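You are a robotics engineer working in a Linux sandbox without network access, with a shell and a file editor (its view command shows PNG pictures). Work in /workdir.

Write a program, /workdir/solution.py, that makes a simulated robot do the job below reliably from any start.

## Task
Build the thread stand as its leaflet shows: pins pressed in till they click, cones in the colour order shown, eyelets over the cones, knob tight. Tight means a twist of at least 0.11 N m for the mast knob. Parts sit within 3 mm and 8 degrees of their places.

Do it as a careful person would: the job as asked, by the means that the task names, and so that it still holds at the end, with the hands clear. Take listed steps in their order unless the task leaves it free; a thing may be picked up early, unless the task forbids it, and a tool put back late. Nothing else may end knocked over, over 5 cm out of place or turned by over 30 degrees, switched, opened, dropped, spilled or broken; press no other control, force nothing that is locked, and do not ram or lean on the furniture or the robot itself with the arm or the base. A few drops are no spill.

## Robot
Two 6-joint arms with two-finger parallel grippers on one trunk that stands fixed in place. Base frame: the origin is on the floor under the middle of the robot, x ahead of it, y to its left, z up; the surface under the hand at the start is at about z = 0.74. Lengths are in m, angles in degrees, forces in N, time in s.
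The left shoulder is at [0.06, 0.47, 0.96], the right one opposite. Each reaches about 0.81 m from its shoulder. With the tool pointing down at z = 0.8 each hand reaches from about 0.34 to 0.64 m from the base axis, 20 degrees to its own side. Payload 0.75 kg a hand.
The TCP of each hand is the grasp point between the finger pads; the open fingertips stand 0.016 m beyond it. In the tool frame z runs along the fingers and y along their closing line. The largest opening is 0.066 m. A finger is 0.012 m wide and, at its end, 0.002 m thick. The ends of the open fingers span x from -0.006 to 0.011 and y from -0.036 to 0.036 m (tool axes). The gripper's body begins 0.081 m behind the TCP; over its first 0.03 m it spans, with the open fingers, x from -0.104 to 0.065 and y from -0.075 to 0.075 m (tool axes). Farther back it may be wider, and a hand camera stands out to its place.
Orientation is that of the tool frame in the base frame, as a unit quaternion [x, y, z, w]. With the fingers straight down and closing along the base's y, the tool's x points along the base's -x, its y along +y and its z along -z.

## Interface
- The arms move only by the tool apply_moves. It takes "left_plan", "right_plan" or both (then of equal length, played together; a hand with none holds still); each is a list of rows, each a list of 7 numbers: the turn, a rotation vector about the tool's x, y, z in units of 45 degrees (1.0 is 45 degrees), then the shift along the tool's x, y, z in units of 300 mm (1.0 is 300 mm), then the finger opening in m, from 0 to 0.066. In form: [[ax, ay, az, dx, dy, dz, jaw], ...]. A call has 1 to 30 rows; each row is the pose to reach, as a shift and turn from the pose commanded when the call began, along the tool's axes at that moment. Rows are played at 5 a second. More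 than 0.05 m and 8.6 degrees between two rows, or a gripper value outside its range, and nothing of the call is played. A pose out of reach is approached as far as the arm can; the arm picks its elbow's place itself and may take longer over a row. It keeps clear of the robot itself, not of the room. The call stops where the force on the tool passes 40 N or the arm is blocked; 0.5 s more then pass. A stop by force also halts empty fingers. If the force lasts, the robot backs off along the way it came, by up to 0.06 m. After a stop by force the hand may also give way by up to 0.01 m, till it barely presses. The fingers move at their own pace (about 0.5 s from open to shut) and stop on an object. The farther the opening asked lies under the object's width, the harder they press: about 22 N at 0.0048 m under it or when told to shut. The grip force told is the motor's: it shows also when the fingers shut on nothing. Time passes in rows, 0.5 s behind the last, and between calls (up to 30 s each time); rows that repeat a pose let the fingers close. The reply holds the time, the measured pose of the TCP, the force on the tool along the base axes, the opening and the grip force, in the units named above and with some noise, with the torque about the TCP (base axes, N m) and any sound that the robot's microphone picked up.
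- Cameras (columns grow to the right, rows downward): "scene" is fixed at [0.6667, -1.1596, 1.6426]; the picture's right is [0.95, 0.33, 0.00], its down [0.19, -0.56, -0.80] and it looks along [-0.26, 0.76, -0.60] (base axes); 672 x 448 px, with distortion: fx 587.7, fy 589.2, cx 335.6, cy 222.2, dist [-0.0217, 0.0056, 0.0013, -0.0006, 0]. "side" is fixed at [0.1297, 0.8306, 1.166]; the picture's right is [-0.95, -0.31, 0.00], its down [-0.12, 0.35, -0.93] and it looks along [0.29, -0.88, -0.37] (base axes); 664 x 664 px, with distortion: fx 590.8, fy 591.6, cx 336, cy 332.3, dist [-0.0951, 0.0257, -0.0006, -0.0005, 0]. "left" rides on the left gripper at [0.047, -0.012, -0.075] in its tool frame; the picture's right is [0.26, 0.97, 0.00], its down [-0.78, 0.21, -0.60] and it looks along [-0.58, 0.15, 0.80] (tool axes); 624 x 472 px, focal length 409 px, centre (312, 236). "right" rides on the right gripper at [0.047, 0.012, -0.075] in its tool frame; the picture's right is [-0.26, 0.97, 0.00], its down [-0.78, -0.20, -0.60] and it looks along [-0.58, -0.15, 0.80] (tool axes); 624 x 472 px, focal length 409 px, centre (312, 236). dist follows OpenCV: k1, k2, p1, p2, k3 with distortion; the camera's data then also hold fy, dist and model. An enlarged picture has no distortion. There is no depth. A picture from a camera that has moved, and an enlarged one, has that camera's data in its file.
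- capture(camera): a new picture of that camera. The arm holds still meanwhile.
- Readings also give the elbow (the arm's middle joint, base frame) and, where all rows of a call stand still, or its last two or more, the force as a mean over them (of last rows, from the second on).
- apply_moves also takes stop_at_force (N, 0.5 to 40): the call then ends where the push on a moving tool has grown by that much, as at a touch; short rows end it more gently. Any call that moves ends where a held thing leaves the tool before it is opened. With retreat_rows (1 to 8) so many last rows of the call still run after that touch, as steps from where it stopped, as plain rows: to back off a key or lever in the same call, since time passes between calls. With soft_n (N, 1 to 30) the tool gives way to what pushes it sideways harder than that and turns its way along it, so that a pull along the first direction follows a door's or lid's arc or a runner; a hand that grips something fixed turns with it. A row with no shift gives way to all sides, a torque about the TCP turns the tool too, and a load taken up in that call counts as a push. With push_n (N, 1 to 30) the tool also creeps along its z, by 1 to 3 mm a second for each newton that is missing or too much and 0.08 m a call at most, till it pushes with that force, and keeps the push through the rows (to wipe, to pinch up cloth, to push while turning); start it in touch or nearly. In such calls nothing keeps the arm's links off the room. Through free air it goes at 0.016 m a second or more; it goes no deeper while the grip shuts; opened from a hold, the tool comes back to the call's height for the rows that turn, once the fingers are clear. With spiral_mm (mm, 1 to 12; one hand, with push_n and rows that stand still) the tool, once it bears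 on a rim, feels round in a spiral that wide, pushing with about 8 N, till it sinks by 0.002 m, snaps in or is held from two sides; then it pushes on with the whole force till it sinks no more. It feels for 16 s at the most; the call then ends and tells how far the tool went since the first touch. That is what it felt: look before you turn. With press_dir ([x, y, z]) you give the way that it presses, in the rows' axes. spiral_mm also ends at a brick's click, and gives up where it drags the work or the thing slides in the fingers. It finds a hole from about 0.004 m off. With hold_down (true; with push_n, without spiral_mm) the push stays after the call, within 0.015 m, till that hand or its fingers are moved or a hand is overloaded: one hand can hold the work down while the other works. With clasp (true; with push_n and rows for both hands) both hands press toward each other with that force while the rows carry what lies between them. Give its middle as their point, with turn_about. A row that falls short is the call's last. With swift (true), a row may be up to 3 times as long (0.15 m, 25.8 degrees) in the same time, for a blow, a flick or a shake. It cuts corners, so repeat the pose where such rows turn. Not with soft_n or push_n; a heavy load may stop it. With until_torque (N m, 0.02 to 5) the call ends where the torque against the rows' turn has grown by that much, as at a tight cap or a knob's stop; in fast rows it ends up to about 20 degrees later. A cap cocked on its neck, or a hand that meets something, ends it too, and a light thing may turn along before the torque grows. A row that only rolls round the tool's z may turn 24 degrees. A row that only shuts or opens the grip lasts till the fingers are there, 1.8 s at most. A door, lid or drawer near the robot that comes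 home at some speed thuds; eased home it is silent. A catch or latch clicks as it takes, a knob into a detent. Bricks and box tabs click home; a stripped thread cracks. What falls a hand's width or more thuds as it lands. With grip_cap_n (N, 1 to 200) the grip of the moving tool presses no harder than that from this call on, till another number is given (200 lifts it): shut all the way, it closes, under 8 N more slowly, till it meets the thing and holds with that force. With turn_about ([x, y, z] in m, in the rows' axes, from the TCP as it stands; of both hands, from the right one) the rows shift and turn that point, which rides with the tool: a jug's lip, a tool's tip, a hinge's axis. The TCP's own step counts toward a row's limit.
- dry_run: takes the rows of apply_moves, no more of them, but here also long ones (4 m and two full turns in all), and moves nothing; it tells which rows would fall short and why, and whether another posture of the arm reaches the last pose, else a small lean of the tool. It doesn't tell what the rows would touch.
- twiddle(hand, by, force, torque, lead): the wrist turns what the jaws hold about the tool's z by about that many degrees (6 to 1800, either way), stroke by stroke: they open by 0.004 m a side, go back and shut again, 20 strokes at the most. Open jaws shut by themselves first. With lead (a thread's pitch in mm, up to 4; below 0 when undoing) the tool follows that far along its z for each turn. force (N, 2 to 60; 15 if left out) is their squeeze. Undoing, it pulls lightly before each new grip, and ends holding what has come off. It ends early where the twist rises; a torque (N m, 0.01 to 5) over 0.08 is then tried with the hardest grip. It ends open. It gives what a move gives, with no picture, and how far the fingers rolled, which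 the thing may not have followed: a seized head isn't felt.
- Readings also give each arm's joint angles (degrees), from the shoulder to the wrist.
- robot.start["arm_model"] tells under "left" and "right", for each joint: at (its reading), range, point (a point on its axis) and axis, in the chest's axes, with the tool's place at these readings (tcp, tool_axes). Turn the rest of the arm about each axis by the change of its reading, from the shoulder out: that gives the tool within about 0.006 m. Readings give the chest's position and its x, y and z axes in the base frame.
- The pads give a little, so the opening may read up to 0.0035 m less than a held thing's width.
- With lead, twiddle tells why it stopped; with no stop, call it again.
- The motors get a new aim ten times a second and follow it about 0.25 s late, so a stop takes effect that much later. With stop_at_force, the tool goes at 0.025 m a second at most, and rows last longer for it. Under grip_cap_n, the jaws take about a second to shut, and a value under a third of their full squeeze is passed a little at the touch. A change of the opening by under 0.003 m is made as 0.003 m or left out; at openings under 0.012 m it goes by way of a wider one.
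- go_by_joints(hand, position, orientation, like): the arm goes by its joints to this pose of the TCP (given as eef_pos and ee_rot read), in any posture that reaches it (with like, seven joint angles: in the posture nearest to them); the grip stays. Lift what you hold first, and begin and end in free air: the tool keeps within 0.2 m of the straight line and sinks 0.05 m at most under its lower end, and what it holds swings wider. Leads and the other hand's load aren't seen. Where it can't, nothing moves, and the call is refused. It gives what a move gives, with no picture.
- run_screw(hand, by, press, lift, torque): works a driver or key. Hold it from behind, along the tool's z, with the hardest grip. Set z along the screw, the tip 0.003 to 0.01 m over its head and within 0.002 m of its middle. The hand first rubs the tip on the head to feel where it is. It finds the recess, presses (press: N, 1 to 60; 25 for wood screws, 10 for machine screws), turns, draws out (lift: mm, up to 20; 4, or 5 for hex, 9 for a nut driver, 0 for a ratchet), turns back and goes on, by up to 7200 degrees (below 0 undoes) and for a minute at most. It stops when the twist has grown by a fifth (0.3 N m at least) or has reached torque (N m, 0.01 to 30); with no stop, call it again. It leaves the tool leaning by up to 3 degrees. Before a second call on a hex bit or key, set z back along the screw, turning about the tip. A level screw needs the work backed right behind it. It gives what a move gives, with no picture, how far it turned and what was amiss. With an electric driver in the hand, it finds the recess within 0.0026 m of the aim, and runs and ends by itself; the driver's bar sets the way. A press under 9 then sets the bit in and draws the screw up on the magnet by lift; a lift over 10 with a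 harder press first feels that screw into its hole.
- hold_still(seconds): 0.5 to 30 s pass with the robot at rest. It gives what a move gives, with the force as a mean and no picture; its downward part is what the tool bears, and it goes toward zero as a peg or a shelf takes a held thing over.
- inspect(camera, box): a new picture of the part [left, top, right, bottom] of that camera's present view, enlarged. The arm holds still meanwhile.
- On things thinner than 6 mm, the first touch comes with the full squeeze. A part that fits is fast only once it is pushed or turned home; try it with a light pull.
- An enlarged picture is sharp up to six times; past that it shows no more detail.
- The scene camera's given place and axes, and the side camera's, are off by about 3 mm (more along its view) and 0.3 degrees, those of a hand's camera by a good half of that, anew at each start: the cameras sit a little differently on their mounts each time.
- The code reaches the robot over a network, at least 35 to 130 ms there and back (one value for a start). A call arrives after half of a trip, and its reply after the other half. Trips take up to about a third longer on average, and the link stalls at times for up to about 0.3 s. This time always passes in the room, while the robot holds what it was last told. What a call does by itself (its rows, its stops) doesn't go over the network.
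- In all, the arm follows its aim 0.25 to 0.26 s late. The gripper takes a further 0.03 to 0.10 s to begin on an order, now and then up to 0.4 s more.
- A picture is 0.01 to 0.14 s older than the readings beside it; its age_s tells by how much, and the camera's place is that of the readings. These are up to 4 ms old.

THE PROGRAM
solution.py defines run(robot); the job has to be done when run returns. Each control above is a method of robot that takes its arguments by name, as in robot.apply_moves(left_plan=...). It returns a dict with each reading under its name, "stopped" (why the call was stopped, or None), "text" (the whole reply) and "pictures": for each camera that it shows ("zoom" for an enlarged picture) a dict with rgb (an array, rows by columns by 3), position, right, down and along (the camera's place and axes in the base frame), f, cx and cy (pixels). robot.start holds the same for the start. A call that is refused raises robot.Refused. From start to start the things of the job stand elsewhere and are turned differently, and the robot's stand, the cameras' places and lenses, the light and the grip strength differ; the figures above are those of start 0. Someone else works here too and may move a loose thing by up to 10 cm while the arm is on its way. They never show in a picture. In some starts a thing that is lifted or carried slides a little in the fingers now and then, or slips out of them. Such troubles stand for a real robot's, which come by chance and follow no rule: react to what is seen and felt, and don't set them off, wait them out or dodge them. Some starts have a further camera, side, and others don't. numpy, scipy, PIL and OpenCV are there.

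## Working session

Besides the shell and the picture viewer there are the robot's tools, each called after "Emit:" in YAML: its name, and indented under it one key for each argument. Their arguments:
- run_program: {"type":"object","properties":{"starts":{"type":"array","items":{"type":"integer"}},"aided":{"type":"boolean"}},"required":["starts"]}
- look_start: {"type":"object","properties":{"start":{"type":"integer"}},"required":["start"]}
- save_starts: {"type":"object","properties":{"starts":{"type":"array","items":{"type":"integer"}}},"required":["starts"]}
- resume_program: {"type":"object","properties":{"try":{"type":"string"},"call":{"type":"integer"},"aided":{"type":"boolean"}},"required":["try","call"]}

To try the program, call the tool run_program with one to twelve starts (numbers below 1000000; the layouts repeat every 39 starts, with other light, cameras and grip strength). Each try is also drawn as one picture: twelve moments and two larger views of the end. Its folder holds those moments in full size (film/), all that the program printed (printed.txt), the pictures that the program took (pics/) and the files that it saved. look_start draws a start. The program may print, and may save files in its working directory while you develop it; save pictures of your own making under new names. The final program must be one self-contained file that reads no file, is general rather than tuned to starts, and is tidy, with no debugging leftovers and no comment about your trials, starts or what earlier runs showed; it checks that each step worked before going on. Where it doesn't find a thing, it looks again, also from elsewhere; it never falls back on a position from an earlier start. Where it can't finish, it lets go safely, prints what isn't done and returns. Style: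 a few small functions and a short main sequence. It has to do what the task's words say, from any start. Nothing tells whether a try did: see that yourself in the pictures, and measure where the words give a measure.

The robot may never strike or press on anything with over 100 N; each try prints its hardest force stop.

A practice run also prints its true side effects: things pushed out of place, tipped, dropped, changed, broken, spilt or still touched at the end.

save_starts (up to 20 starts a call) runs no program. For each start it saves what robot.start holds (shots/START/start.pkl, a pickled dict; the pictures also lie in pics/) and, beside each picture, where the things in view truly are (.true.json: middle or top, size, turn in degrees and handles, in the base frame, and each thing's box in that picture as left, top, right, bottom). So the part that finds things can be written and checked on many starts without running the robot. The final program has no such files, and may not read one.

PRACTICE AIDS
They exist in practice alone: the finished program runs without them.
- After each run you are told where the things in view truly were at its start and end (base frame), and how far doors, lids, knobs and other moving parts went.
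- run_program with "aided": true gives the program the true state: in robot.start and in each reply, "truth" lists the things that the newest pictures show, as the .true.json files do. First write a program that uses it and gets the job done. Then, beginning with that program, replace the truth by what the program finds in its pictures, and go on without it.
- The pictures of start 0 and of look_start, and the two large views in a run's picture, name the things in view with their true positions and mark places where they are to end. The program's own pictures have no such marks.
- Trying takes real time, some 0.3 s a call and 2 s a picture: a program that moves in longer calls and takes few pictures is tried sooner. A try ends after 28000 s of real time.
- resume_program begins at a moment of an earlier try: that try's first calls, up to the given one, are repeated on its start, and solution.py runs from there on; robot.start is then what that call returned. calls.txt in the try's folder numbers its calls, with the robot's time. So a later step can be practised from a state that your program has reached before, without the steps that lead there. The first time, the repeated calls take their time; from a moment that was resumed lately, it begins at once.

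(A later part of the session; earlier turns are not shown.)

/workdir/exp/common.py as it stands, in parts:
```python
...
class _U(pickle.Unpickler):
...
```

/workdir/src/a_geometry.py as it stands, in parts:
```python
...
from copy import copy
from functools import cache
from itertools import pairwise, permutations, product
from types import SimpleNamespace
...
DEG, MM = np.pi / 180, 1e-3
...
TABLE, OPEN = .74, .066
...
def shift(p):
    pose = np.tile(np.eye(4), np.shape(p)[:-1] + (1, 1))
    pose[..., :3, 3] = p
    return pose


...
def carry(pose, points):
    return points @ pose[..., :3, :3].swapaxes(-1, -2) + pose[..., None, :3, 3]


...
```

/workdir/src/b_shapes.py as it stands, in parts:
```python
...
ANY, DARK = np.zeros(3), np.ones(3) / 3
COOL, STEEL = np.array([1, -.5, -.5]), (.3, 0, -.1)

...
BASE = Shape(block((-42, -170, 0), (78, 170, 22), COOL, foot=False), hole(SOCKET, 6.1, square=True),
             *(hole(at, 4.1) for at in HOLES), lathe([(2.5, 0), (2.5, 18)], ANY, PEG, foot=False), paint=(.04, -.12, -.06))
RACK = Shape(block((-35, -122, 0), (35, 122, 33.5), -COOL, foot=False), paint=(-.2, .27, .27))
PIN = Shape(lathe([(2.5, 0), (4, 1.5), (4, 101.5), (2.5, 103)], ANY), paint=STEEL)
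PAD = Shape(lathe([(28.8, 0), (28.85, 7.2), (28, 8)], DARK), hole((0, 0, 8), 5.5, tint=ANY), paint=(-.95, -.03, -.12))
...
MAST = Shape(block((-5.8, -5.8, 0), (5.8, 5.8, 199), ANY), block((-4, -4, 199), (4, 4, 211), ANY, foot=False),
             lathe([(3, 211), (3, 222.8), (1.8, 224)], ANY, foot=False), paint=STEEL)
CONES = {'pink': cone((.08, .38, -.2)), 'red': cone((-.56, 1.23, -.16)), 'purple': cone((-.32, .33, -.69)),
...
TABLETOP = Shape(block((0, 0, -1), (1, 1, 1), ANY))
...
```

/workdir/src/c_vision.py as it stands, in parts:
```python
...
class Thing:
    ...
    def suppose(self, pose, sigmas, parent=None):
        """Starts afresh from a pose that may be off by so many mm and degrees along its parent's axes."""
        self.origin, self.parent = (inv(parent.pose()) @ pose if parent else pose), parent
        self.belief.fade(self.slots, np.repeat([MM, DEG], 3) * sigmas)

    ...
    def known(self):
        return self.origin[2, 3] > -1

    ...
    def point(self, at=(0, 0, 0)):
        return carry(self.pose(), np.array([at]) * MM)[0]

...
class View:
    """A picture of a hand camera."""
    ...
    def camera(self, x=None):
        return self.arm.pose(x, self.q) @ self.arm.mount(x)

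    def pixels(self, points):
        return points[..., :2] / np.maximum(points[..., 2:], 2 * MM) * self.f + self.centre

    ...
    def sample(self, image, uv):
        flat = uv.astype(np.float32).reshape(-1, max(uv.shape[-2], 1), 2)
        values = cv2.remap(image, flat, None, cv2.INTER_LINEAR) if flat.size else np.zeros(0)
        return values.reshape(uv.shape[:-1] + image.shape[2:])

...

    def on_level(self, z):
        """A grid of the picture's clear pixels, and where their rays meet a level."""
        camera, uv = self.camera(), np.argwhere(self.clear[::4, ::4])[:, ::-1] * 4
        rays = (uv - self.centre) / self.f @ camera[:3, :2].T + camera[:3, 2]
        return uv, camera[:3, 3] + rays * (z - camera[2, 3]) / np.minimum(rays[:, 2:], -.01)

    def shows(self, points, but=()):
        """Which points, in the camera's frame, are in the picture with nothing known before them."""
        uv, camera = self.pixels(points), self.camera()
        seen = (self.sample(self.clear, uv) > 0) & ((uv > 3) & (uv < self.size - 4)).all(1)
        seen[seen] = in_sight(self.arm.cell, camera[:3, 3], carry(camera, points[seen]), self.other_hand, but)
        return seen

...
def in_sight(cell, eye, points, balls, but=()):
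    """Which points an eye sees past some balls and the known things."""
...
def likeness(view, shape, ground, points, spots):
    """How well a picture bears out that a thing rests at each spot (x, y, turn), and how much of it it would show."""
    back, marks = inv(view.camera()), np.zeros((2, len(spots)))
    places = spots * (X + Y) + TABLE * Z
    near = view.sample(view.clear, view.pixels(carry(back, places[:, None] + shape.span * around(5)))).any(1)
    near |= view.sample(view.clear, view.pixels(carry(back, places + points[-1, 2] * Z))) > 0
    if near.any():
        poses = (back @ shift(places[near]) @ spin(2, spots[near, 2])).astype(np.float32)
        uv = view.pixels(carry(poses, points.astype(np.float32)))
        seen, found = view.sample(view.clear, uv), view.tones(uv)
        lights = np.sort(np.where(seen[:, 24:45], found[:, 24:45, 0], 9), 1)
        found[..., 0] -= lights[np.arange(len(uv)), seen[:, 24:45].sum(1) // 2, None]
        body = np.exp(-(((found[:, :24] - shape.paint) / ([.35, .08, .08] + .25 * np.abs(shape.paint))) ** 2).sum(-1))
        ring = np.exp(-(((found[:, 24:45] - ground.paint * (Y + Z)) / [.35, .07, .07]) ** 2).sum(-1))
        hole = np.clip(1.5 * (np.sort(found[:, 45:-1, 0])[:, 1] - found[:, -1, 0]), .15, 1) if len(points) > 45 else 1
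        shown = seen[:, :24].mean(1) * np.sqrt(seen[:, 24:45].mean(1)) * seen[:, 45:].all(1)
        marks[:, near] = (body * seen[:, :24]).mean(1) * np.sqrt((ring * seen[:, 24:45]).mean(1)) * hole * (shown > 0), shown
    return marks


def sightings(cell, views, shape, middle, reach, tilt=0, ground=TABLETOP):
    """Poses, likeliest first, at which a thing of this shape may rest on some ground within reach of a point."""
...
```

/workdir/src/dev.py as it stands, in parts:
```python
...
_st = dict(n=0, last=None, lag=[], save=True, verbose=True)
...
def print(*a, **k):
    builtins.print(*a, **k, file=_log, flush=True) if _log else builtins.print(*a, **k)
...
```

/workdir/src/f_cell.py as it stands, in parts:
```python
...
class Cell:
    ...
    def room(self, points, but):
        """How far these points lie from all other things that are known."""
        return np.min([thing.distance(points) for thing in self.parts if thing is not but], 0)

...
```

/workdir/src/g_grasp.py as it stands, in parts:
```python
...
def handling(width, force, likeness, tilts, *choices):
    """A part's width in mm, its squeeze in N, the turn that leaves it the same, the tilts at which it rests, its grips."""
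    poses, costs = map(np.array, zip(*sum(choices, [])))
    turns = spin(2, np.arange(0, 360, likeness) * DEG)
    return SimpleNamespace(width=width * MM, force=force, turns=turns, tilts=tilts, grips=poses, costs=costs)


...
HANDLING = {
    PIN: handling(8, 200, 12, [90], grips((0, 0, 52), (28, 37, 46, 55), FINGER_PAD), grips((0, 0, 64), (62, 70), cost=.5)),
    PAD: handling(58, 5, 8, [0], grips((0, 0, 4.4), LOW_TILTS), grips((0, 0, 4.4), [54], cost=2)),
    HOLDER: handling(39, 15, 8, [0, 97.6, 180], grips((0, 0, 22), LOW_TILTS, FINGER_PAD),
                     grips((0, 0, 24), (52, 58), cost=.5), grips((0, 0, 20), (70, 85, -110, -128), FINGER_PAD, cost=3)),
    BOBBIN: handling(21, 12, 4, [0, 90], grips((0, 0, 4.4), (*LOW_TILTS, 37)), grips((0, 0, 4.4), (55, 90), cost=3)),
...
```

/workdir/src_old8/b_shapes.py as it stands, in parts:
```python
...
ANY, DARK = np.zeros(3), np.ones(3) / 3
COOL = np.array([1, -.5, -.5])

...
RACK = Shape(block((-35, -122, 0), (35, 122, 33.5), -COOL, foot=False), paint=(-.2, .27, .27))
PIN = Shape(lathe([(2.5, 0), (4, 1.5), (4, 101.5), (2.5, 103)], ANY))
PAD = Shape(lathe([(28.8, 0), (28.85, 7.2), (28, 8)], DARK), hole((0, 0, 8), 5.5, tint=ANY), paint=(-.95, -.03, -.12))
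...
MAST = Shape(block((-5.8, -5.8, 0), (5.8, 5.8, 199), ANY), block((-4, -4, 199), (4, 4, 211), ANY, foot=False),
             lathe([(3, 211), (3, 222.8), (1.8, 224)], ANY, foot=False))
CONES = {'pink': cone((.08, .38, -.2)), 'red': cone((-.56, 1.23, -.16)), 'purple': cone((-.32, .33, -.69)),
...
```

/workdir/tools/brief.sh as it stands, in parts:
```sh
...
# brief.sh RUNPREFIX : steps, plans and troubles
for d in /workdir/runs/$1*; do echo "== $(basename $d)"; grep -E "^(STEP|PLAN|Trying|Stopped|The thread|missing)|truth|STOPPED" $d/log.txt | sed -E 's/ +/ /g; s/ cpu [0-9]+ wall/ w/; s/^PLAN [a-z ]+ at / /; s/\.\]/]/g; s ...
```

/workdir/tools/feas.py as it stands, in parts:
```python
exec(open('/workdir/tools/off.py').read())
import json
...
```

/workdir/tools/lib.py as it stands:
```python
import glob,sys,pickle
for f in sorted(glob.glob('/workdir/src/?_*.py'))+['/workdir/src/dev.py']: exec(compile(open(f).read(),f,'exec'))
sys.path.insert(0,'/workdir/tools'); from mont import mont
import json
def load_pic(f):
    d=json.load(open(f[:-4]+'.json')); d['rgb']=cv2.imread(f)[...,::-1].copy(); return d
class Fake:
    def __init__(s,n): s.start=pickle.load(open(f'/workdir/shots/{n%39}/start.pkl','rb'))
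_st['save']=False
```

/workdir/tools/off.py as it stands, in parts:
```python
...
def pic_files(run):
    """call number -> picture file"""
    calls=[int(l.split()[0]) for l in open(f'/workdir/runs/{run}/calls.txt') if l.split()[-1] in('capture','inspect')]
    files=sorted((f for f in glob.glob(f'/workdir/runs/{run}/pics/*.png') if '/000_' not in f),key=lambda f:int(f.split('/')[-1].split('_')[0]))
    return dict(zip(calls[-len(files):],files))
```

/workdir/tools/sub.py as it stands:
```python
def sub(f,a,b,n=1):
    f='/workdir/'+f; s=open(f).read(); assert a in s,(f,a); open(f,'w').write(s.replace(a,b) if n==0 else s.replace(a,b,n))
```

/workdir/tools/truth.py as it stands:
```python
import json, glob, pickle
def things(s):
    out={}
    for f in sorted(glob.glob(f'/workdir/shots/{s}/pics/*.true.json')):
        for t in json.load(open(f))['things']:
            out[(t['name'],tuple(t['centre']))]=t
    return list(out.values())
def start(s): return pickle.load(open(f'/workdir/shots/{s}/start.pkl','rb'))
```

Emit:
run_program:
  starts: [0,3,7,12,19,27,30,37]
  aided: true

```text
start 0: the program ran to its end; ended at 202 s after 107 calls; force stops 0; side effects: none; picture: runs/050_start0/film.png
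truly, at the start (base frame, m): felt pad middle [0.307, -0.322, 0.744], turned 17.0 degrees; cone holder middle [0.382, -0.517, 0.759], turned -79.0 degrees; overlock cone middle [0.473, 0.192, 0.795], turned 179.0 degrees; felt pad middle [0.616, -0.39, 0.744], turned -58.0 degrees; cone holder middle [0.39, -0.372, 0.759], turned 148.0 degrees; overlock cone middle [0.349, 0.36, 0.795], turned -179.0 degrees; felt pad middle [0.29, -0.522, 0.744], turned 129.0 degrees; cone holder middle [0.199, -0.508, 0.759], turned -165.0 degrees; overlock cone middle [0.459, 0.321, 0.795], turned 19.0 degrees; felt pad middle [0.214, -0.357, 0.744], turned 101.0 degrees; cone holder middle [0.299, -0.236, 0.759], turned 6.0 degrees; overlock cone middle [0.553, 0.283, 0.795], turned -136.0 degrees; mast middle [0.485, -0.49, 0.856], turned -90.0 degrees; guide bar middle [0.227, 0.245, 0.746], turned -91.0 degrees; wound bobbin middle [0.265, -0.055, 0.745], turned -123.0 degrees; spool pin middle [0.485, -0.29, 0.795], turned -90.0 degrees
truly, at the end (base frame, m): felt pad middle [0.307, -0.322, 0.744], turned 17.0 degrees; cone holder middle [0.382, -0.517, 0.759], turned -79.0 degrees; overlock cone middle [0.473, 0.192, 0.795], turned 179.0 degrees; felt pad middle [0.616, -0.39, 0.744], turned -58.0 degrees; cone holder middle [0.39, -0.372, 0.759], turned 148.0 degrees; overlock cone middle [0.349, 0.36, 0.795], turned -179.0 degrees; felt pad middle [0.29, -0.522, 0.744], turned 129.0 degrees; cone holder middle [0.199, -0.508, 0.759], turned -165.0 degrees; overlock cone middle [0.459, 0.321, 0.795], turned 19.0 degrees; felt pad middle [0.214, -0.357, 0.744], turned 101.0 degrees; cone holder middle [0.299, -0.236, 0.759], turned 6.0 degrees; overlock cone middle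 [0.553, 0.283, 0.795], turned -136.0 degrees; mast middle [0.485, -0.49, 0.856], turned -90.0 degrees; guide bar middle [0.227, 0.245, 0.746], turned -91.0 degrees; wound bobbin middle [0.265, -0.055, 0.745], turned -123.0 degrees; spool pin middle [0.488, -0.094, 0.76], turned -40.0 degrees

start 3: the program ran to its end; ended at 249 s after 132 calls; force stops 0; side effects: none; picture: runs/050_start3/film.png
truly, at the start (base frame, m): felt pad middle [0.333, -0.074, 0.744], turned -146.0 degrees; cone holder middle [0.651, -0.402, 0.759], turned -146.0 degrees; overlock cone middle [0.376, 0.128, 0.795], turned 125.0 degrees; felt pad middle [0.443, -0.522, 0.744], turned 97.0 degrees; cone holder middle [0.329, -0.308, 0.759], turned -99.0 degrees; overlock cone middle [0.459, 0.236, 0.795], turned 125.0 degrees; felt pad middle [0.421, -0.237, 0.744], turned 99.0 degrees; cone holder middle [0.311, -0.496, 0.759], turned -76.0 degrees; overlock cone middle [0.496, 0.389, 0.795], turned 170.0 degrees; felt pad middle [0.39, -0.391, 0.744], turned -37.0 degrees; cone holder middle [0.321, -0.182, 0.759], turned -141.0 degrees; overlock cone middle [0.756, 0.264, 0.795], turned -42.0 degrees; mast middle [0.551, -0.43, 0.856], turned -88.0 degrees; guide bar middle [0.342, 0.377, 0.746], turned -86.0 degrees; wound bobbin middle [0.295, 0.124, 0.745], turned 124.0 degrees; spool pin middle [0.545, -0.23, 0.795], turned -88.0 degrees
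truly, at the end (base frame, m): felt pad middle [0.333, -0.074, 0.744], turned -146.0 degrees; cone holder middle [0.651, -0.402, 0.759], turned -146.0 degrees; overlock cone middle [0.376, 0.128, 0.795], turned 125.0 degrees; felt pad middle [0.443, -0.522, 0.744], turned 97.0 degrees; cone holder middle [0.329, -0.308, 0.759], turned -99.0 degrees; overlock cone middle [0.459, 0.236, 0.795], turned 125.0 degrees; felt pad middle [0.421, -0.237, 0.744], turned 99.0 degrees; cone holder middle [0.311, -0.496, 0.759], turned -76.0 degrees; overlock cone middle [0.496, 0.389, 0.795], turned 170.0 degrees; felt pad middle [0.39, -0.391, 0.744], turned -37.0 degrees; cone holder middle [0.321, -0.182, 0.759], turned -141.0 degrees; overlock cone middle [0.756, 0.264, 0.795], turned -42.0 degrees; mast middle [0.551, -0.43, 0.856], turned -88.0 degrees; guide bar middle [0.342, 0.377, 0.746], turned -86.0 degrees; wound bobbin middle [0.295, 0.124, 0.745], turned 124.0 degrees; spool pin middle [0.543, 0.053, 0.766], turned 127.0 degrees

start 7: the program ran to its end; ended at 392 s after 198 calls; force stops 0; side effects: none; picture: runs/050_start7/film.png
truly, at the start (base frame, m): felt pad middle [0.239, 0.015, 0.744], turned -68.0 degrees; cone holder middle [0.247, -0.3, 0.759], turned 125.0 degrees; overlock cone middle [0.646, 0.386, 0.795], turned -31.0 degrees; felt pad middle [0.346, -0.186, 0.744], turned -101.0 degrees; cone holder middle [0.346, -0.344, 0.759], turned 74.0 degrees; overlock cone middle [0.455, 0.364, 0.795], turned 148.0 degrees; felt pad middle [0.648, -0.225, 0.744], turned -47.0 degrees; cone holder middle [0.229, -0.388, 0.759], turned 124.0 degrees; overlock cone middle [0.306, 0.517, 0.795], turned 161.0 degrees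; felt pad middle [0.309, -0.427, 0.744], turned 163.0 degrees; cone holder middle [0.272, -0.16, 0.759], turned -87.0 degrees; overlock cone middle [0.377, 0.272, 0.795], turned -88.0 degrees; mast middle [0.478, -0.421, 0.856], turned -82.0 degrees; guide bar middle [0.268, 0.234, 0.746], turned -83.0 degrees; wound bobbin middle [0.512, -0.098, 0.745], turned 39.0 degrees; spool pin middle [0.449, -0.223, 0.795], turned -82.0 degrees
truly, at the end (base frame, m): felt pad middle [0.239, 0.015, 0.744], turned -68.0 degrees; cone holder middle [0.247, -0.3, 0.759], turned 125.0 degrees; overlock cone middle [0.646, 0.386, 0.795], turned -31.0 degrees; felt pad middle [0.346, -0.186, 0.744], turned -101.0 degrees; cone holder middle [0.346, -0.344, 0.759], turned 74.0 degrees; overlock cone middle [0.455, 0.364, 0.795], turned 148.0 degrees; felt pad middle [0.648, -0.225, 0.744], turned -47.0 degrees; cone holder middle [0.229, -0.388, 0.759], turned 124.0 degrees; overlock cone middle [0.306, 0.517, 0.795], turned 161.0 degrees; felt pad middle [0.309, -0.427, 0.744], turned 163.0 degrees; cone holder middle [0.272, -0.16, 0.759], turned -87.0 degrees; overlock cone middle [0.377, 0.272, 0.795], turned -88.0 degrees; mast middle [0.478, -0.421, 0.856], turned -82.0 degrees; guide bar middle [0.268, 0.234, 0.746], turned -83.0 degrees; wound bobbin middle [0.512, -0.098, 0.745], turned 39.0 degrees; spool pin middle [0.444, -0.079, 0.766], turned -84.0 degrees

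start 12: the program ran to its end; ended at 385 s after 169 calls; force stops 0; side effects: none; picture: runs/050_start12/film.png
truly, at the start (base frame, m): felt pad middle [0.477, -0.243, 0.744], turned -35.0 degrees; cone holder middle [0.704, -0.332, 0.759], turned 152.0 degrees; overlock cone middle [0.472, 0.463, 0.795], turned 115.0 degrees; felt pad middle [0.484, -0.348, 0.744], turned -78.0 degrees; cone holder middle [0.387, -0.406, 0.759], turned -54.0 degrees; overlock cone middle [0.465, 0.361, 0.795], turned -8.0 degrees; felt pad middle [0.398, 0.128, 0.744], turned -91.0 degrees; cone holder middle [0.317, -0.042, 0.759], turned 51.0 degrees; overlock cone middle [0.644, 0.401, 0.795], turned 25.0 degrees; felt pad middle [0.35, -0.277, 0.744], turned -167.0 degrees; cone holder middle [0.386, -0.206, 0.759], turned -94.0 degrees; overlock cone middle [0.573, 0.269, 0.795], turned -84.0 degrees; mast middle [0.589, -0.407, 0.856], turned -87.0 degrees; guide bar middle [0.368, 0.33, 0.746], turned -95.0 degrees; wound bobbin middle [0.616, -0.039, 0.745], turned 104.0 degrees; spool pin middle [0.579, -0.207, 0.795], turned -87.0 degrees
truly, at the end (base frame, m): felt pad middle [0.477, -0.243, 0.744], turned -35.0 degrees; cone holder middle [0.704, -0.332, 0.759], turned 152.0 degrees; overlock cone middle [0.472, 0.463, 0.795], turned 115.0 degrees; felt pad middle [0.484, -0.348, 0.744], turned -78.0 degrees; cone holder middle [0.387, -0.406, 0.759], turned -54.0 degrees; overlock cone middle [0.465, 0.361, 0.795], turned -8.0 degrees; felt pad middle [0.398, 0.128, 0.744], turned -91.0 degrees; cone holder middle [0.317, -0.042, 0.759], turned 51.0 degrees; overlock cone middle [0.644, 0.401, 0.795], turned 25.0 degrees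; felt pad middle [0.35, -0.277, 0.744], turned -167.0 degrees; cone holder middle [0.386, -0.206, 0.759], turned -94.0 degrees; overlock cone middle [0.573, 0.269, 0.795], turned -84.0 degrees; mast middle [0.589, -0.407, 0.856], turned -87.0 degrees; guide bar middle [0.368, 0.33, 0.746], turned -95.0 degrees; wound bobbin middle [0.616, -0.039, 0.745], turned 104.0 degrees; spool pin middle [0.538, -0.033, 0.766], turned -1.0 degrees

start 19: the program ran to its end; ended at 152 s after 77 calls; force stops 0; side effects: none; picture: runs/050_start19/film.png
truly, at the start (base frame, m): felt pad middle [0.415, -0.232, 0.744], turned -105.0 degrees; cone holder middle [0.649, -0.413, 0.759], turned -174.0 degrees; overlock cone middle [0.293, 0.077, 0.795], turned -87.0 degrees; felt pad middle [0.391, -0.42, 0.744], turned 170.0 degrees; cone holder middle [0.433, -0.326, 0.759], turned -59.0 degrees; overlock cone middle [0.689, 0.284, 0.795], turned -43.0 degrees; felt pad middle [0.31, -0.213, 0.744], turned -65.0 degrees; cone holder middle [0.319, -0.322, 0.759], turned 51.0 degrees; overlock cone middle [0.499, 0.392, 0.795], turned -74.0 degrees; felt pad middle [0.673, -0.286, 0.744], turned 5.0 degrees; cone holder middle [0.28, -0.088, 0.759], turned 103.0 degrees; overlock cone middle [0.498, 0.301, 0.795], turned -97.0 degrees; mast middle [0.535, -0.39, 0.856], turned -90.0 degrees; guide bar middle [0.321, 0.431, 0.746], turned -68.0 degrees; wound bobbin middle [0.555, -0.059, 0.745], turned 21.0 degrees; spool pin middle [0.535, -0.19, 0.795], turned -90.0 degrees
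truly, at the end (base frame, m): felt pad middle [0.415, -0.232, 0.744], turned -105.0 degrees; cone holder middle [0.649, -0.413, 0.759], turned -174.0 degrees; overlock cone middle [0.293, 0.077, 0.795], turned -87.0 degrees; felt pad middle [0.391, -0.42, 0.744], turned 170.0 degrees; cone holder middle [0.433, -0.326, 0.759], turned -59.0 degrees; overlock cone middle [0.689, 0.284, 0.795], turned -43.0 degrees; felt pad middle [0.31, -0.213, 0.744], turned -65.0 degrees; cone holder middle [0.319, -0.322, 0.759], turned 51.0 degrees; overlock cone middle [0.499, 0.392, 0.795], turned -74.0 degrees; felt pad middle [0.673, -0.286, 0.744], turned 5.0 degrees; cone holder middle [0.28, -0.088, 0.759], turned 103.0 degrees; overlock cone middle [0.498, 0.301, 0.795], turned -97.0 degrees; mast middle [0.534, -0.387, 0.856], turned -87.0 degrees; guide bar middle [0.321, 0.431, 0.746], turned -68.0 degrees; wound bobbin middle [0.555, -0.059, 0.745], turned 21.0 degrees; spool pin middle [0.546, -0.047, 0.758], turned -32.0 degrees

start 27: the program ran to its end; ended at 152 s after 80 calls; force stops 0; side effects: none; picture: runs/050_start27/film.png
truly, at the start (base frame, m): felt pad middle [0.362, -0.001, 0.744], turned 143.0 degrees; cone holder middle [0.372, -0.472, 0.759], turned -142.0 degrees; overlock cone middle [0.702, 0.317, 0.795], turned -176.0 degrees; felt pad middle [0.491, -0.335, 0.744], turned 118.0 degrees; cone holder middle [0.409, -0.299, 0.759], turned -153.0 degrees; overlock cone middle [0.454, 0.314, 0.795], turned 133.0 degrees; felt pad middle [0.492, -0.242, 0.744], turned -178.0 degrees; cone holder middle [0.32, -0.374, 0.759], turned -3.0 degrees; overlock cone middle [0.471, 0.437, 0.795], turned 75.0 degrees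; felt pad middle [0.496, -0.441, 0.744], turned 50.0 degrees; cone holder middle [0.365, -0.103, 0.759], turned -152.0 degrees; overlock cone middle [0.492, 0.217, 0.795], turned -116.0 degrees; mast middle [0.645, -0.474, 0.856], turned -74.0 degrees; guide bar middle [0.332, 0.286, 0.746], turned -87.0 degrees; wound bobbin middle [0.365, 0.084, 0.745], turned 128.0 degrees; spool pin middle [0.59, -0.282, 0.795], turned -74.0 degrees
truly, at the end (base frame, m): felt pad middle [0.362, -0.001, 0.744], turned 143.0 degrees; cone holder middle [0.372, -0.472, 0.759], turned -142.0 degrees; overlock cone middle [0.702, 0.317, 0.795], turned -176.0 degrees; felt pad middle [0.491, -0.335, 0.744], turned 118.0 degrees; cone holder middle [0.409, -0.299, 0.759], turned -153.0 degrees; overlock cone middle [0.454, 0.314, 0.795], turned 133.0 degrees; felt pad middle [0.492, -0.242, 0.744], turned -178.0 degrees; cone holder middle [0.32, -0.374, 0.759], turned -3.0 degrees; overlock cone middle [0.471, 0.437, 0.795], turned 75.0 degrees; felt pad middle [0.496, -0.441, 0.744], turned 50.0 degrees; cone holder middle [0.365, -0.103, 0.759], turned -152.0 degrees; overlock cone middle [0.492, 0.217, 0.795], turned -116.0 degrees; mast middle [0.645, -0.474, 0.856], turned -74.0 degrees; guide bar middle [0.332, 0.286, 0.746], turned -87.0 degrees; wound bobbin middle [0.365, 0.084, 0.745], turned 128.0 degrees; spool pin middle [0.595, -0.109, 0.744], turned 154.0 degrees

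start 30: the program ran to its end; ended at 438 s after 213 calls; force stops 0; side effects: none; picture: runs/050_start30/film.png
truly, at the start (base frame, m): felt pad middle [0.347, -0.28, 0.744], turned -155.0 degrees; cone holder middle [0.418, -0.456, 0.759], turned -168.0 degrees; overlock cone middle [0.451, 0.261, 0.795], turned -78.0 degrees; felt pad middle [0.441, -0.209, 0.744], turned -92.0 degrees; cone holder middle [0.345, -0.379, 0.759], turned 20.0 degrees; overlock cone middle [0.436, 0.494, 0.795], turned -128.0 degrees; felt pad middle [0.34, -0.161, 0.744], turned 165.0 degrees; cone holder middle [0.645, -0.365, 0.759], turned 2.0 degrees; overlock cone middle [0.579, 0.428, 0.795], turned 84.0 degrees; felt pad middle [0.427, -0.377, 0.744], turned 24.0 degrees; cone holder middle [0.292, -0.075, 0.759], turned 142.0 degrees; overlock cone middle [0.469, 0.397, 0.795], turned 147.0 degrees; mast middle [0.535, -0.39, 0.856], turned -90.0 degrees; guide bar middle [0.323, 0.325, 0.746], turned 92.0 degrees; wound bobbin middle [0.306, 0.143, 0.745], turned -141.0 degrees; spool pin middle [0.535, -0.19, 0.795], turned -90.0 degrees
truly, at the end (base frame, m): felt pad middle [0.347, -0.28, 0.744], turned -155.0 degrees; cone holder middle [0.418, -0.456, 0.759], turned -168.0 degrees; overlock cone middle [0.451, 0.261, 0.795], turned -78.0 degrees; felt pad middle [0.441, -0.209, 0.744], turned -92.0 degrees; cone holder middle [0.345, -0.379, 0.759], turned 20.0 degrees; overlock cone middle [0.436, 0.494, 0.795], turned -128.0 degrees; felt pad middle [0.34, -0.161, 0.744], turned 165.0 degrees; cone holder middle [0.645, -0.365, 0.759], turned 2.0 degrees; overlock cone middle [0.579, 0.428, 0.795], turned 84.0 degrees;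 felt pad middle [0.427, -0.377, 0.744], turned 24.0 degrees; cone holder middle [0.292, -0.075, 0.759], turned 142.0 degrees; overlock cone middle [0.469, 0.397, 0.795], turned 147.0 degrees; mast middle [0.535, -0.39, 0.856], turned -90.0 degrees; guide bar middle [0.323, 0.325, 0.746], turned 92.0 degrees; wound bobbin middle [0.306, 0.143, 0.745], turned -141.0 degrees; spool pin middle [0.528, -0.189, 0.825], turned -88.0 degrees

start 37: the program ran to its end; ended at 147 s after 79 calls; force stops 0; side effects: none; picture: runs/050_start37/film.png
truly, at the start (base frame, m): felt pad middle [0.339, -0.063, 0.744], turned -8.0 degrees; cone holder middle [0.753, -0.25, 0.759], turned 122.0 degrees; overlock cone middle [0.594, 0.376, 0.795], turned 83.0 degrees; felt pad middle [0.496, -0.253, 0.744], turned -99.0 degrees; cone holder middle [0.315, -0.354, 0.759], turned -42.0 degrees; overlock cone middle [0.461, 0.504, 0.795], turned -117.0 degrees; felt pad middle [0.479, -0.146, 0.744], turned -4.0 degrees; cone holder middle [0.383, -0.213, 0.759], turned -37.0 degrees; overlock cone middle [0.699, 0.422, 0.795], turned 75.0 degrees; felt pad middle [0.428, -0.366, 0.744], turned 177.0 degrees; cone holder middle [0.339, 0.121, 0.759], turned -51.0 degrees; overlock cone middle [0.51, 0.39, 0.795], turned -7.0 degrees; mast middle [0.585, -0.34, 0.856], turned -90.0 degrees; guide bar middle [0.34, 0.4, 0.746], turned -88.0 degrees; wound bobbin middle [0.348, 0.043, 0.745], turned 66.0 degrees; spool pin middle [0.585, -0.14, 0.795], turned -90.0 degrees
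truly, at the end (base frame, m): felt pad middle [0.339, -0.063, 0.744], turned -8.0 degrees; cone holder middle [0.753, -0.25, 0.759], turned 122.0 degrees; overlock cone middle [0.594, 0.376, 0.795], turned 83.0 degrees; felt pad middle [0.496, -0.253, 0.744], turned -99.0 degrees; cone holder middle [0.315, -0.354, 0.759], turned -42.0 degrees; overlock cone middle [0.461, 0.504, 0.795], turned -117.0 degrees; felt pad middle [0.479, -0.146, 0.744], turned -4.0 degrees; cone holder middle [0.383, -0.213, 0.759], turned -37.0 degrees; overlock cone middle [0.699, 0.422, 0.795], turned 75.0 degrees; felt pad middle [0.428, -0.366, 0.744], turned 177.0 degrees; cone holder middle [0.339, 0.121, 0.759], turned -51.0 degrees; overlock cone middle [0.51, 0.39, 0.795], turned -7.0 degrees; mast middle [0.585, -0.341, 0.856], turned -90.0 degrees; guide bar middle [0.34, 0.4, 0.746], turned -88.0 degrees; wound bobbin middle [0.348, 0.043, 0.745], turned 66.0 degrees; spool pin middle [0.554, 0.024, 0.766], turned -37.0 degrees
```

```bash
cd /workdir; for d in runs/050*; do echo == $d; grep -E "^(STEP|PLAN|Trying|Stopped|FOUND|DROPPED|missing)" $d/log.txt | grep -v "on purpose" | sed -E 's/ +/ /g; s/ cpu [0-9]+ wall/ w/; s/\.\]/]/g; s/\. / /g; s/ off 0//' | cut -c1-150 | awk '/^STEP/{printf "\n%s",$0; next} /^PLAN/{sub(/PLAN [a-z]+ at/,""); sub(/(goal|relay) .*/,substr($0,match($0,/goal|relay/),1)); printf "%s;",$0; next} {printf "\n   %s",$0}'; echo; done
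```

```text
== runs/050_start0

STEP 1 pin w 224 [ 489 -284 744] right cost 0.5 tilt 28 g;
   DROPPED row 10 of 20
   FOUND [ 533 -250 764] axis [-0.07 -0.99 0.08] [([0.488, -0.094, 0.76], -40.0, 109)] [ 536 -199 760] right cost 1.7 tilt 62 g;
   Trying again: the pin was missed.
   FOUND [ 547 -225 748] axis [-0 -1 -0] [([0.488, -0.094, 0.76], -40.0, 109)]
   Trying FAILED STEP no way to bring the pin to its place
   Stopped: no way to bring the pin to its place Not done: mast, pin, pin, pin, pin, felt pad, felt pad, felt pad, felt pad, cone holder, cone holder, co
== runs/050_start12

STEP 1 pin w 245 [ 576 -208 744] right cost 3.9 tilt 28 r;
   DROPPED row 7 of 9
   FOUND [ 0 0 -948] axis [0 0 1] [([0.538, -0.033, 0.766], -1.0, 90)]
   Trying FAILED STEP the pin is lost
   Stopped: the pin is lost Not done: mast, pin, pin, pin, pin, felt pad, felt pad, felt pad, felt pad, cone holder, cone holder, cone holder, cone holde
== runs/050_start19

STEP 1 pin w 229 [ 538 -196 744] right cost 2.1 tilt 55 g;
   DROPPED row 10 of 24
   FOUND [575 -41 749] axis [-0.88 -0.41 0.24] [([0.546, -0.047, 0.758], -32.0, 106)]
   Trying FAILED STEP no way to bring the pin to its place
   Stopped: no way to bring the pin to its place Not done: mast, pin, pin, pin, pin, felt pad, felt pad, felt pad, felt pad, cone holder, cone holder, co
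== runs/050_start27

STEP 1 pin w 195 [ 593 -275 744] right cost 1.7 tilt 46 g;
   DROPPED row 6 of 15
   FOUND [636 -55 753] axis [ 0.01 -0.99 0.14] [([0.595, -0.109, 0.744], 154.0, 90)]
   Trying FAILED STEP no way to bring the pin to its place
   Stopped: no way to bring the pin to its place Not done: mast, pin, pin, pin, pin, felt pad, felt pad, felt pad, felt pad, cone holder, cone holder, co
== runs/050_start3

   missing ['guide bar']
STEP 1 pin w 308 [ 546 -229 744] right cost 1.6 tilt 46 g;
   DROPPED row 13 of 19
   FOUND [544 53 766] axis [ 0.8 0.6 -0 ] [([0.543, 0.053, 0.766], 127.0, 90)]
   Trying FAILED STEP no way to bring the pin to its place
   Stopped: no way to bring the pin to its place Not done: mast, pin, pin, pin, pin, felt pad, felt pad, felt pad, felt pad, cone holder, cone holder, co
== runs/050_start30

STEP 1 pin w 201 [ 540 -186 744] right cost 2.4 tilt 55 g;
   DROPPED row 2 of 23
   FOUND [397 -76 766] axis [-0.01 1 -0 ] [([0.528, -0.189, 0.825], -88.0, 0)] [ 398 -127 766] left cost 1.3 tilt 62 g;
   Trying again: the pin was missed.
   FOUND [ 722 -139 744] axis [1 0.01 0 ] [([0.528, -0.189, 0.825], -88.0, 0)]
   Trying FAILED STEP no way to bring the pin to its place
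   Stopped: no way to bring the pin to its place Not done: mast, pin, pin, pin, pin, felt pad, felt pad, felt pad, felt pad, cone holder, cone holder, co
== runs/050_start37

STEP 1 pin w 209 [ 579 -143 744] right cost 4.1 tilt 37 r;
   DROPPED row 10 of 14
   FOUND [549 22 766] axis [0.6 0.8 0 ] [([0.554, 0.024, 0.766], -37.0, 90)]
   Trying FAILED STEP no way to bring the pin to its place
   Stopped: no way to bring the pin to its place Not done: mast, pin, pin, pin, pin, felt pad, felt pad, felt pad, felt pad, cone holder, cone holder, co
== runs/050_start7

STEP 1 pin w 234 [ 453 -221 744] right cost 1.3 tilt 46 g;
   DROPPED row 9 of 24
   FOUND [539 -60 766] axis [-0 -1 0] [([0.444, -0.079, 0.766], -84.0, 90)] [539 -8 766] left cost 1.7 tilt 55 g;
   Trying again: the pin was missed.
   FOUND [ 0 0 -948] axis [0 0 1] [([0.444, -0.079, 0.766], -84.0, 90)]
   Trying FAILED STEP the pin is lost
   Stopped: the pin is lost Not done: mast, pin, pin, pin, pin, felt pad, felt pad, felt pad, felt pad, cone holder, cone holder, cone holder, cone holde
```

```bash
cd /workdir && cat > /tmp/m1.py <<'EOF'
import cv2,glob,numpy as np
ims=[]
for d in sorted(glob.glob('/workdir/runs/050*')):
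    f=sorted(glob.glob(d+'/see/found*.jpg'),key=lambda f:int(f.split('found')[-1][:-4]))[0]; im=cv2.imread(f)[110:330,220:520]; im=cv2.resize(im,None,fx=1.3,fy=1.3,interpolation=cv2.INTER_CUBIC)
    cv2.putText(im,d.split('start')[-1],(4,24),0,.8,(0,255,255),2); ims.append(im)
cv2.imwrite('/tmp/m.png',np.vstack([np.hstack(ims[k:k+4]) for k in (0,4)]))
EOF
python /tmp/m1.py
```

```text
(no output)
```

View /tmp/m.png

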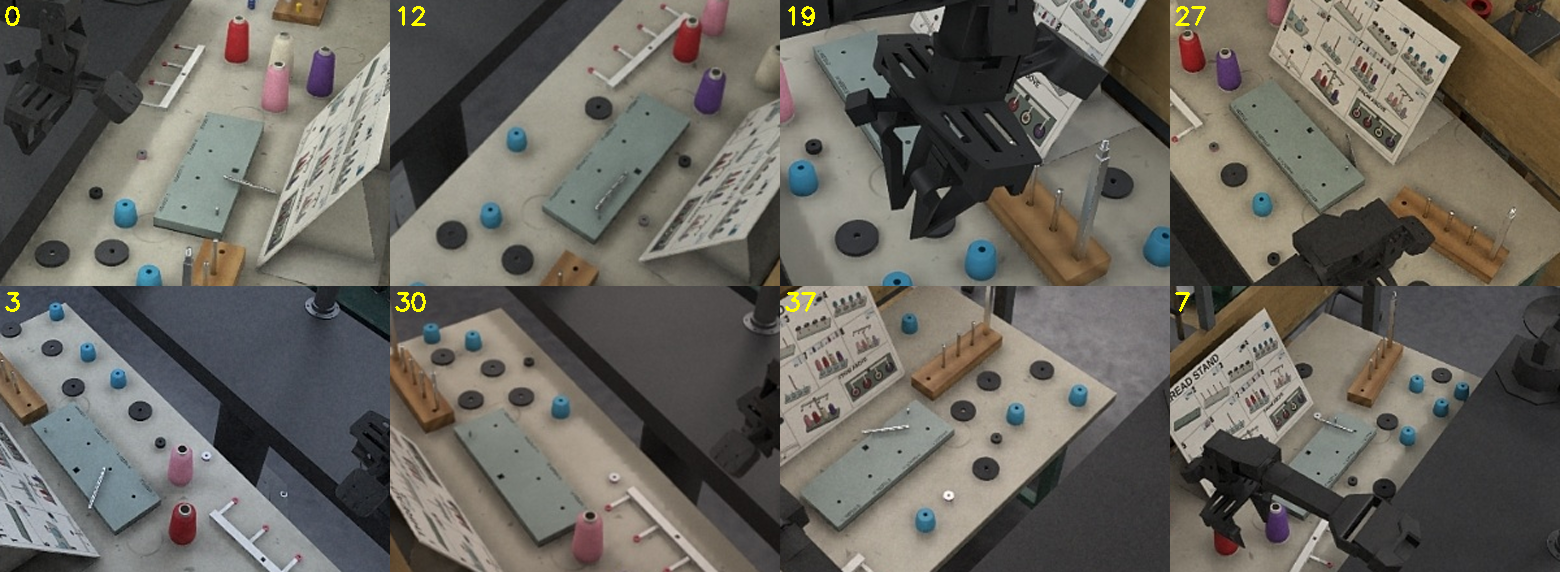

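```bash
cd /workdir && cat > tools/lost.py <<'EOF'
exec(open('/workdir/tools/off.py').read())
import ast
_st.update(verbose=False,locate=False,adopt=False,plans=False)
def lost_cases(prefix):
    out=[]
    for d in sorted(glob.glob(f'/workdir/runs/{prefix}*')):
        call=None
        for l in open(d+'/log.txt'):
            if l.startswith('LOST'): call=int(l.split()[1])
            if l.startswith('FOUND'): out.append((d.split('/')[-1],call,ast.literal_eval(l[l.index('[(') if '[(' in l else l.rindex('[]'):])))
    return out
def load_lost(run,call,n=18):
    u=_U(open(f'/workdir/runs/{run}/lost{call}','rb')); u.robot=Fake(int(run.split('start')[1])); c,t,seat=u.load()
    side={a.side:a for a in c.arms}; views=[]
    for k,f in pic_files(run).items():
        h=f.split('_')[-1][:-4]
        if k>call and h not in side: break
        if k>call and len(views)<n: views.append(View(side[h],load_pic(f))); views[-1].file=f
    return c,t,seat,views
def first_cases(prefix):
    seen={}; [seen.setdefault((r,str(t)),(r,k,t)) for r,k,t in lost_cases(prefix)]; return list(seen.values())
EOF
cat > /tmp/t21.py <<'EOF'
exec(open('/workdir/tools/lost.py').read())
rows=[]
for run,call,truth in first_cases('050'):
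    c,t,seat,views=load_lost(run,call,9); P=np.array(truth[0][0]); ims=[]
    for v in views:
        Q=carry(inv(v.camera()),P[None]); uv=v.pixels(Q)[0]
        if v.shows(Q,[t,c.base,c.leaflet])[0] and (uv>40).all() and (uv<v.size-40).all(): ims.append(cv2.getRectSubPix(v.rgb[...,::-1].copy(),(190,190),tuple(map(float,uv))))
    print(run,len(views),len(ims)); ims=(ims+[np.zeros((190,190,3),np.uint8)]*4)[:4]; rows.append(np.hstack(ims))
cv2.imwrite('/tmp/m.png',np.hstack([np.vstack(rows[:4]),np.vstack(rows[4:8])]))
EOF
python /tmp/t21.py
```

```text
050_start0 9 2
050_start12 9 2
050_start19 9 2
050_start27 9 4
050_start3 9 4
050_start30 9 3
050_start37 9 3
050_start7 9 3
```

View /tmp/m.png

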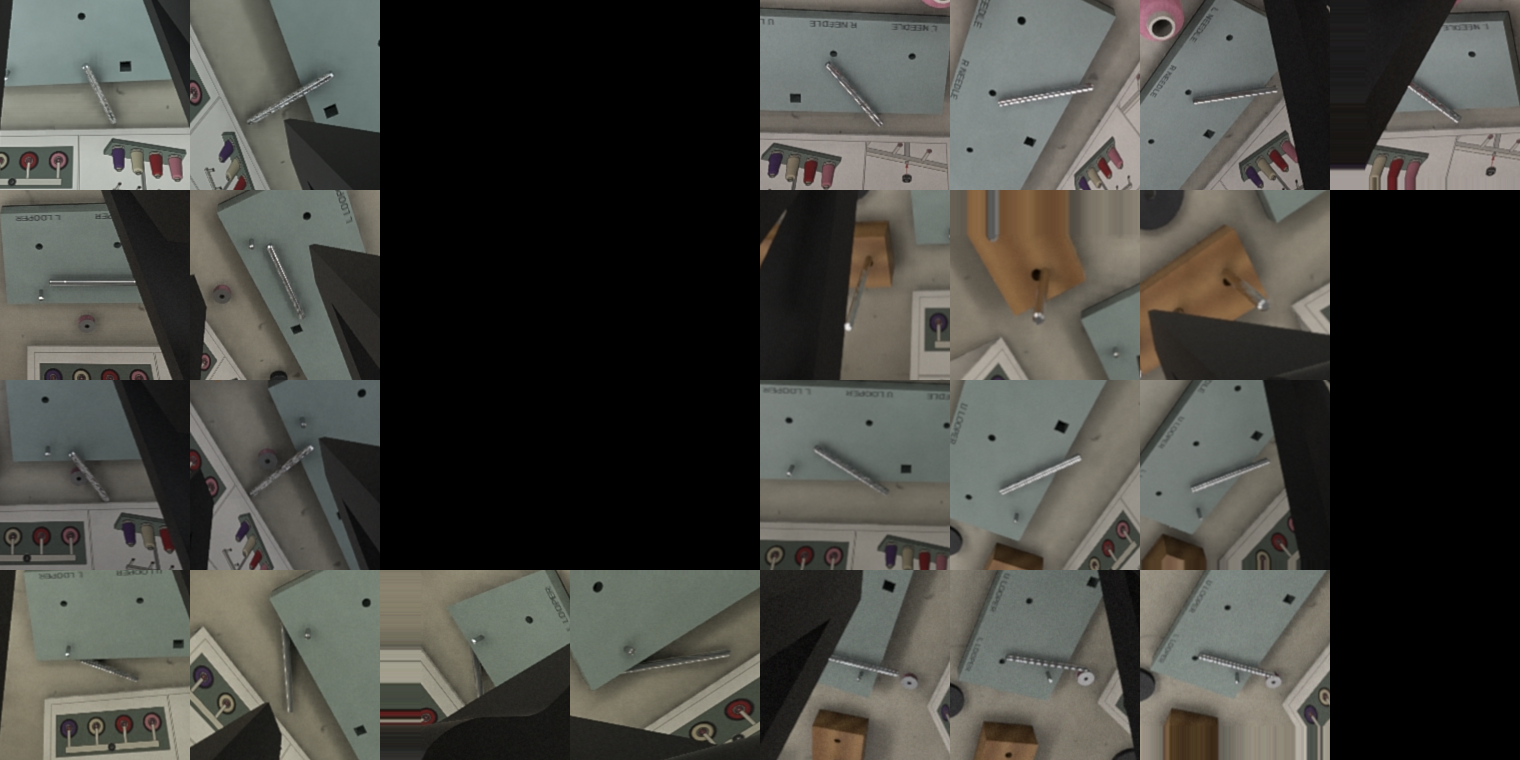

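```bash
cd /workdir && cat > /tmp/e12.py <<'EOF'
exec(open('/workdir/tools/sub.py').read())
V='src/c_vision.py'
sub('src/a_geometry.py',"from functools import cache\n","from functools import cache, cached_property\n")
sub(V,'''    def on_level(self, z):''','''    @cached_property
    def streaks(self):
        """How clearly something thin, and not yet known, stands out at each pixel."""
        cell, grey, disc = self.arm.cell, np.log(self.image.mean(-1) + 6), np.ones((13, 13), np.uint8)
        thin = cv2.morphologyEx(grey, cv2.MORPH_CLOSE, disc) - cv2.morphologyEx(grey, cv2.MORPH_OPEN, disc)
        (uv, spots), known = self.on_level(TABLE), 1 - self.clear
        uv = uv[~in_sight(cell, self.camera()[:3, 3], spots, self.other_hand, [cell.base, cell.rack])]
        known[uv[:, 1], uv[:, 0]] = 1
        return np.clip(thin / .15 - .3, 0, 1) * (cv2.dilate(known, disc[:9, :9]) == 0)

    def on_level(self, z):''')
sub(V,'''        hole = np.clip(1.5''','''        if shape in (PIN, MAST):
            streaks = view.sample(view.streaks, uv)
            body, ring = streaks[:, :24], (1 - streaks[:, 24:45]) ** 2
        hole = np.clip(1.5''')
sub('src/b_shapes.py',"(2.5, 103)], ANY), paint=STEEL)","(2.5, 103)], ANY))")
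sub('src/b_shapes.py',"(1.8, 224)], ANY, foot=False), paint=STEEL)","(1.8, 224)], ANY, foot=False))")
sub('src/b_shapes.py',"COOL, STEEL = np.array([1, -.5, -.5]), (.3, 0, -.1)","COOL = np.array([1, -.5, -.5])")
sub('src/g_grasp.py',"PIN: handling(8, 200, 12, [90],","PIN: handling(8, 200, 12, [90, 73, 0],")
EOF
python /tmp/e12.py; cat > /tmp/t22.py <<'EOF'
exec(open('/workdir/tools/lost.py').read())
ims=[]
for run,call,truth in first_cases('050'):
    c,t,seat,views=load_lost(run,call,9); P=np.array(truth[0][0]); last=t.point(); t.suppose(shift(-Z),0); out=[]; t0=time.time()
    for v in views: v.other_hand=(np.zeros((1,3)),np.zeros(1))
    def SIGHT(k): global K; K=k
    for tilt,ground in product(HANDLING[t.shape].tilts,(TABLETOP,BASE,RACK)):
        found=sightings(c,views,t.shape,last,.2,tilt,ground)
        out+=[(round(k[0],2),tilt,round(2000*ground.bulk[0,2]),round(norm(carry(p,t.shape.middle[None]*MM)[0]-P)/MM)) for k,p in zip(K,found) if c.room(carry(p,t.shape.middle[None]*MM),t)>0][:3]
    print(run,truth,[tuple(map(float,o)) for o in sorted(out)[::-1][:6]],round(time.time()-t0))
    v=max(views,key=lambda v:-norm(v.pixels(carry(inv(v.camera()),P[None]))[0]-[312,150])); ims.append(cv2.resize((v.streaks*255).astype(np.uint8),None,fx=.6,fy=.6,interpolation=cv2.INTER_AREA))
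cv2.imwrite('/tmp/m.png',np.vstack([np.hstack(ims[:4]),np.hstack(ims[4:8])]))
EOF
python /tmp/t22.py
```

```text
050_start0 [([0.488, -0.094, 0.76], -40.0, 109)] [(0.78, 90.0, 0.0, 214.0), (0.78, 90.0, 0.0, 165.0), (0.77, 90.0, 34.0, 173.0), (0.76, 73.0, 22.0, 211.0), (0.76, 73.0, 0.0, 165.0), (0.76, 0.0, 0.0, 309.0)] 6
050_start12 [([0.538, -0.033, 0.766], -1.0, 90)] [(0.76, 73.0, 0.0, 115.0), (0.75, 73.0, 34.0, 198.0), (0.74, 73.0, 22.0, 203.0), (0.72, 73.0, 0.0, 210.0), (0.71, 90.0, 22.0, 114.0), (0.71, 90.0, 0.0, 222.0)] 6
050_start19 [([0.546, -0.047, 0.758], -32.0, 106)] [(0.79, 90.0, 22.0, 239.0), (0.78, 90.0, 34.0, 229.0), (0.78, 90.0, 22.0, 209.0), (0.77, 90.0, 0.0, 238.0), (0.76, 90.0, 22.0, 191.0), (0.74, 73.0, 34.0, 242.0)] 6
050_start27 [([0.595, -0.109, 0.744], 154.0, 90)] [(0.72, 73.0, 0.0, 25.0), (0.71, 90.0, 0.0, 12.0), (0.7, 90.0, 22.0, 157.0), (0.7, 90.0, 22.0, 145.0), (0.69, 90.0, 22.0, 272.0), (0.69, 73.0, 0.0, 157.0)] 6
050_start3 [([0.543, 0.053, 0.766], 127.0, 90)] [(0.84, 90.0, 22.0, 115.0), (0.83, 73.0, 0.0, 110.0), (0.82, 90.0, 34.0, 17.0), (0.82, 90.0, 22.0, 11.0), (0.82, 73.0, 0.0, 116.0), (0.79, 90.0, 0.0, 182.0)] 7
050_start30 [([0.528, -0.189, 0.825], -88.0, 0)] [(0.77, 73.0, 34.0, 278.0), (0.76, 90.0, 34.0, 314.0), (0.75, 73.0, 22.0, 287.0), (0.75, 73.0, 0.0, 327.0), (0.74, 90.0, 34.0, 279.0), (0.74, 90.0, 22.0, 326.0)] 6
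050_start37 [([0.554, 0.024, 0.766], -37.0, 90)] [(0.83, 90.0, 22.0, 211.0), (0.81, 90.0, 34.0, 127.0), (0.81, 73.0, 34.0, 138.0), (0.8, 73.0, 34.0, 221.0), (0.79, 90.0, 22.0, 13.0), (0.79, 73.0, 34.0, 136.0)] 7
050_start7 [([0.444, -0.079, 0.766], -84.0, 90)] [(0.82, 90.0, 22.0, 296.0), (0.82, 90.0, 22.0, 117.0), (0.82, 90.0, 22.0, 39.0), (0.82, 90.0, 0.0, 304.0), (0.79, 73.0, 0.0, 319.0), (0.78, 73.0, 22.0, 113.0)] 7
```

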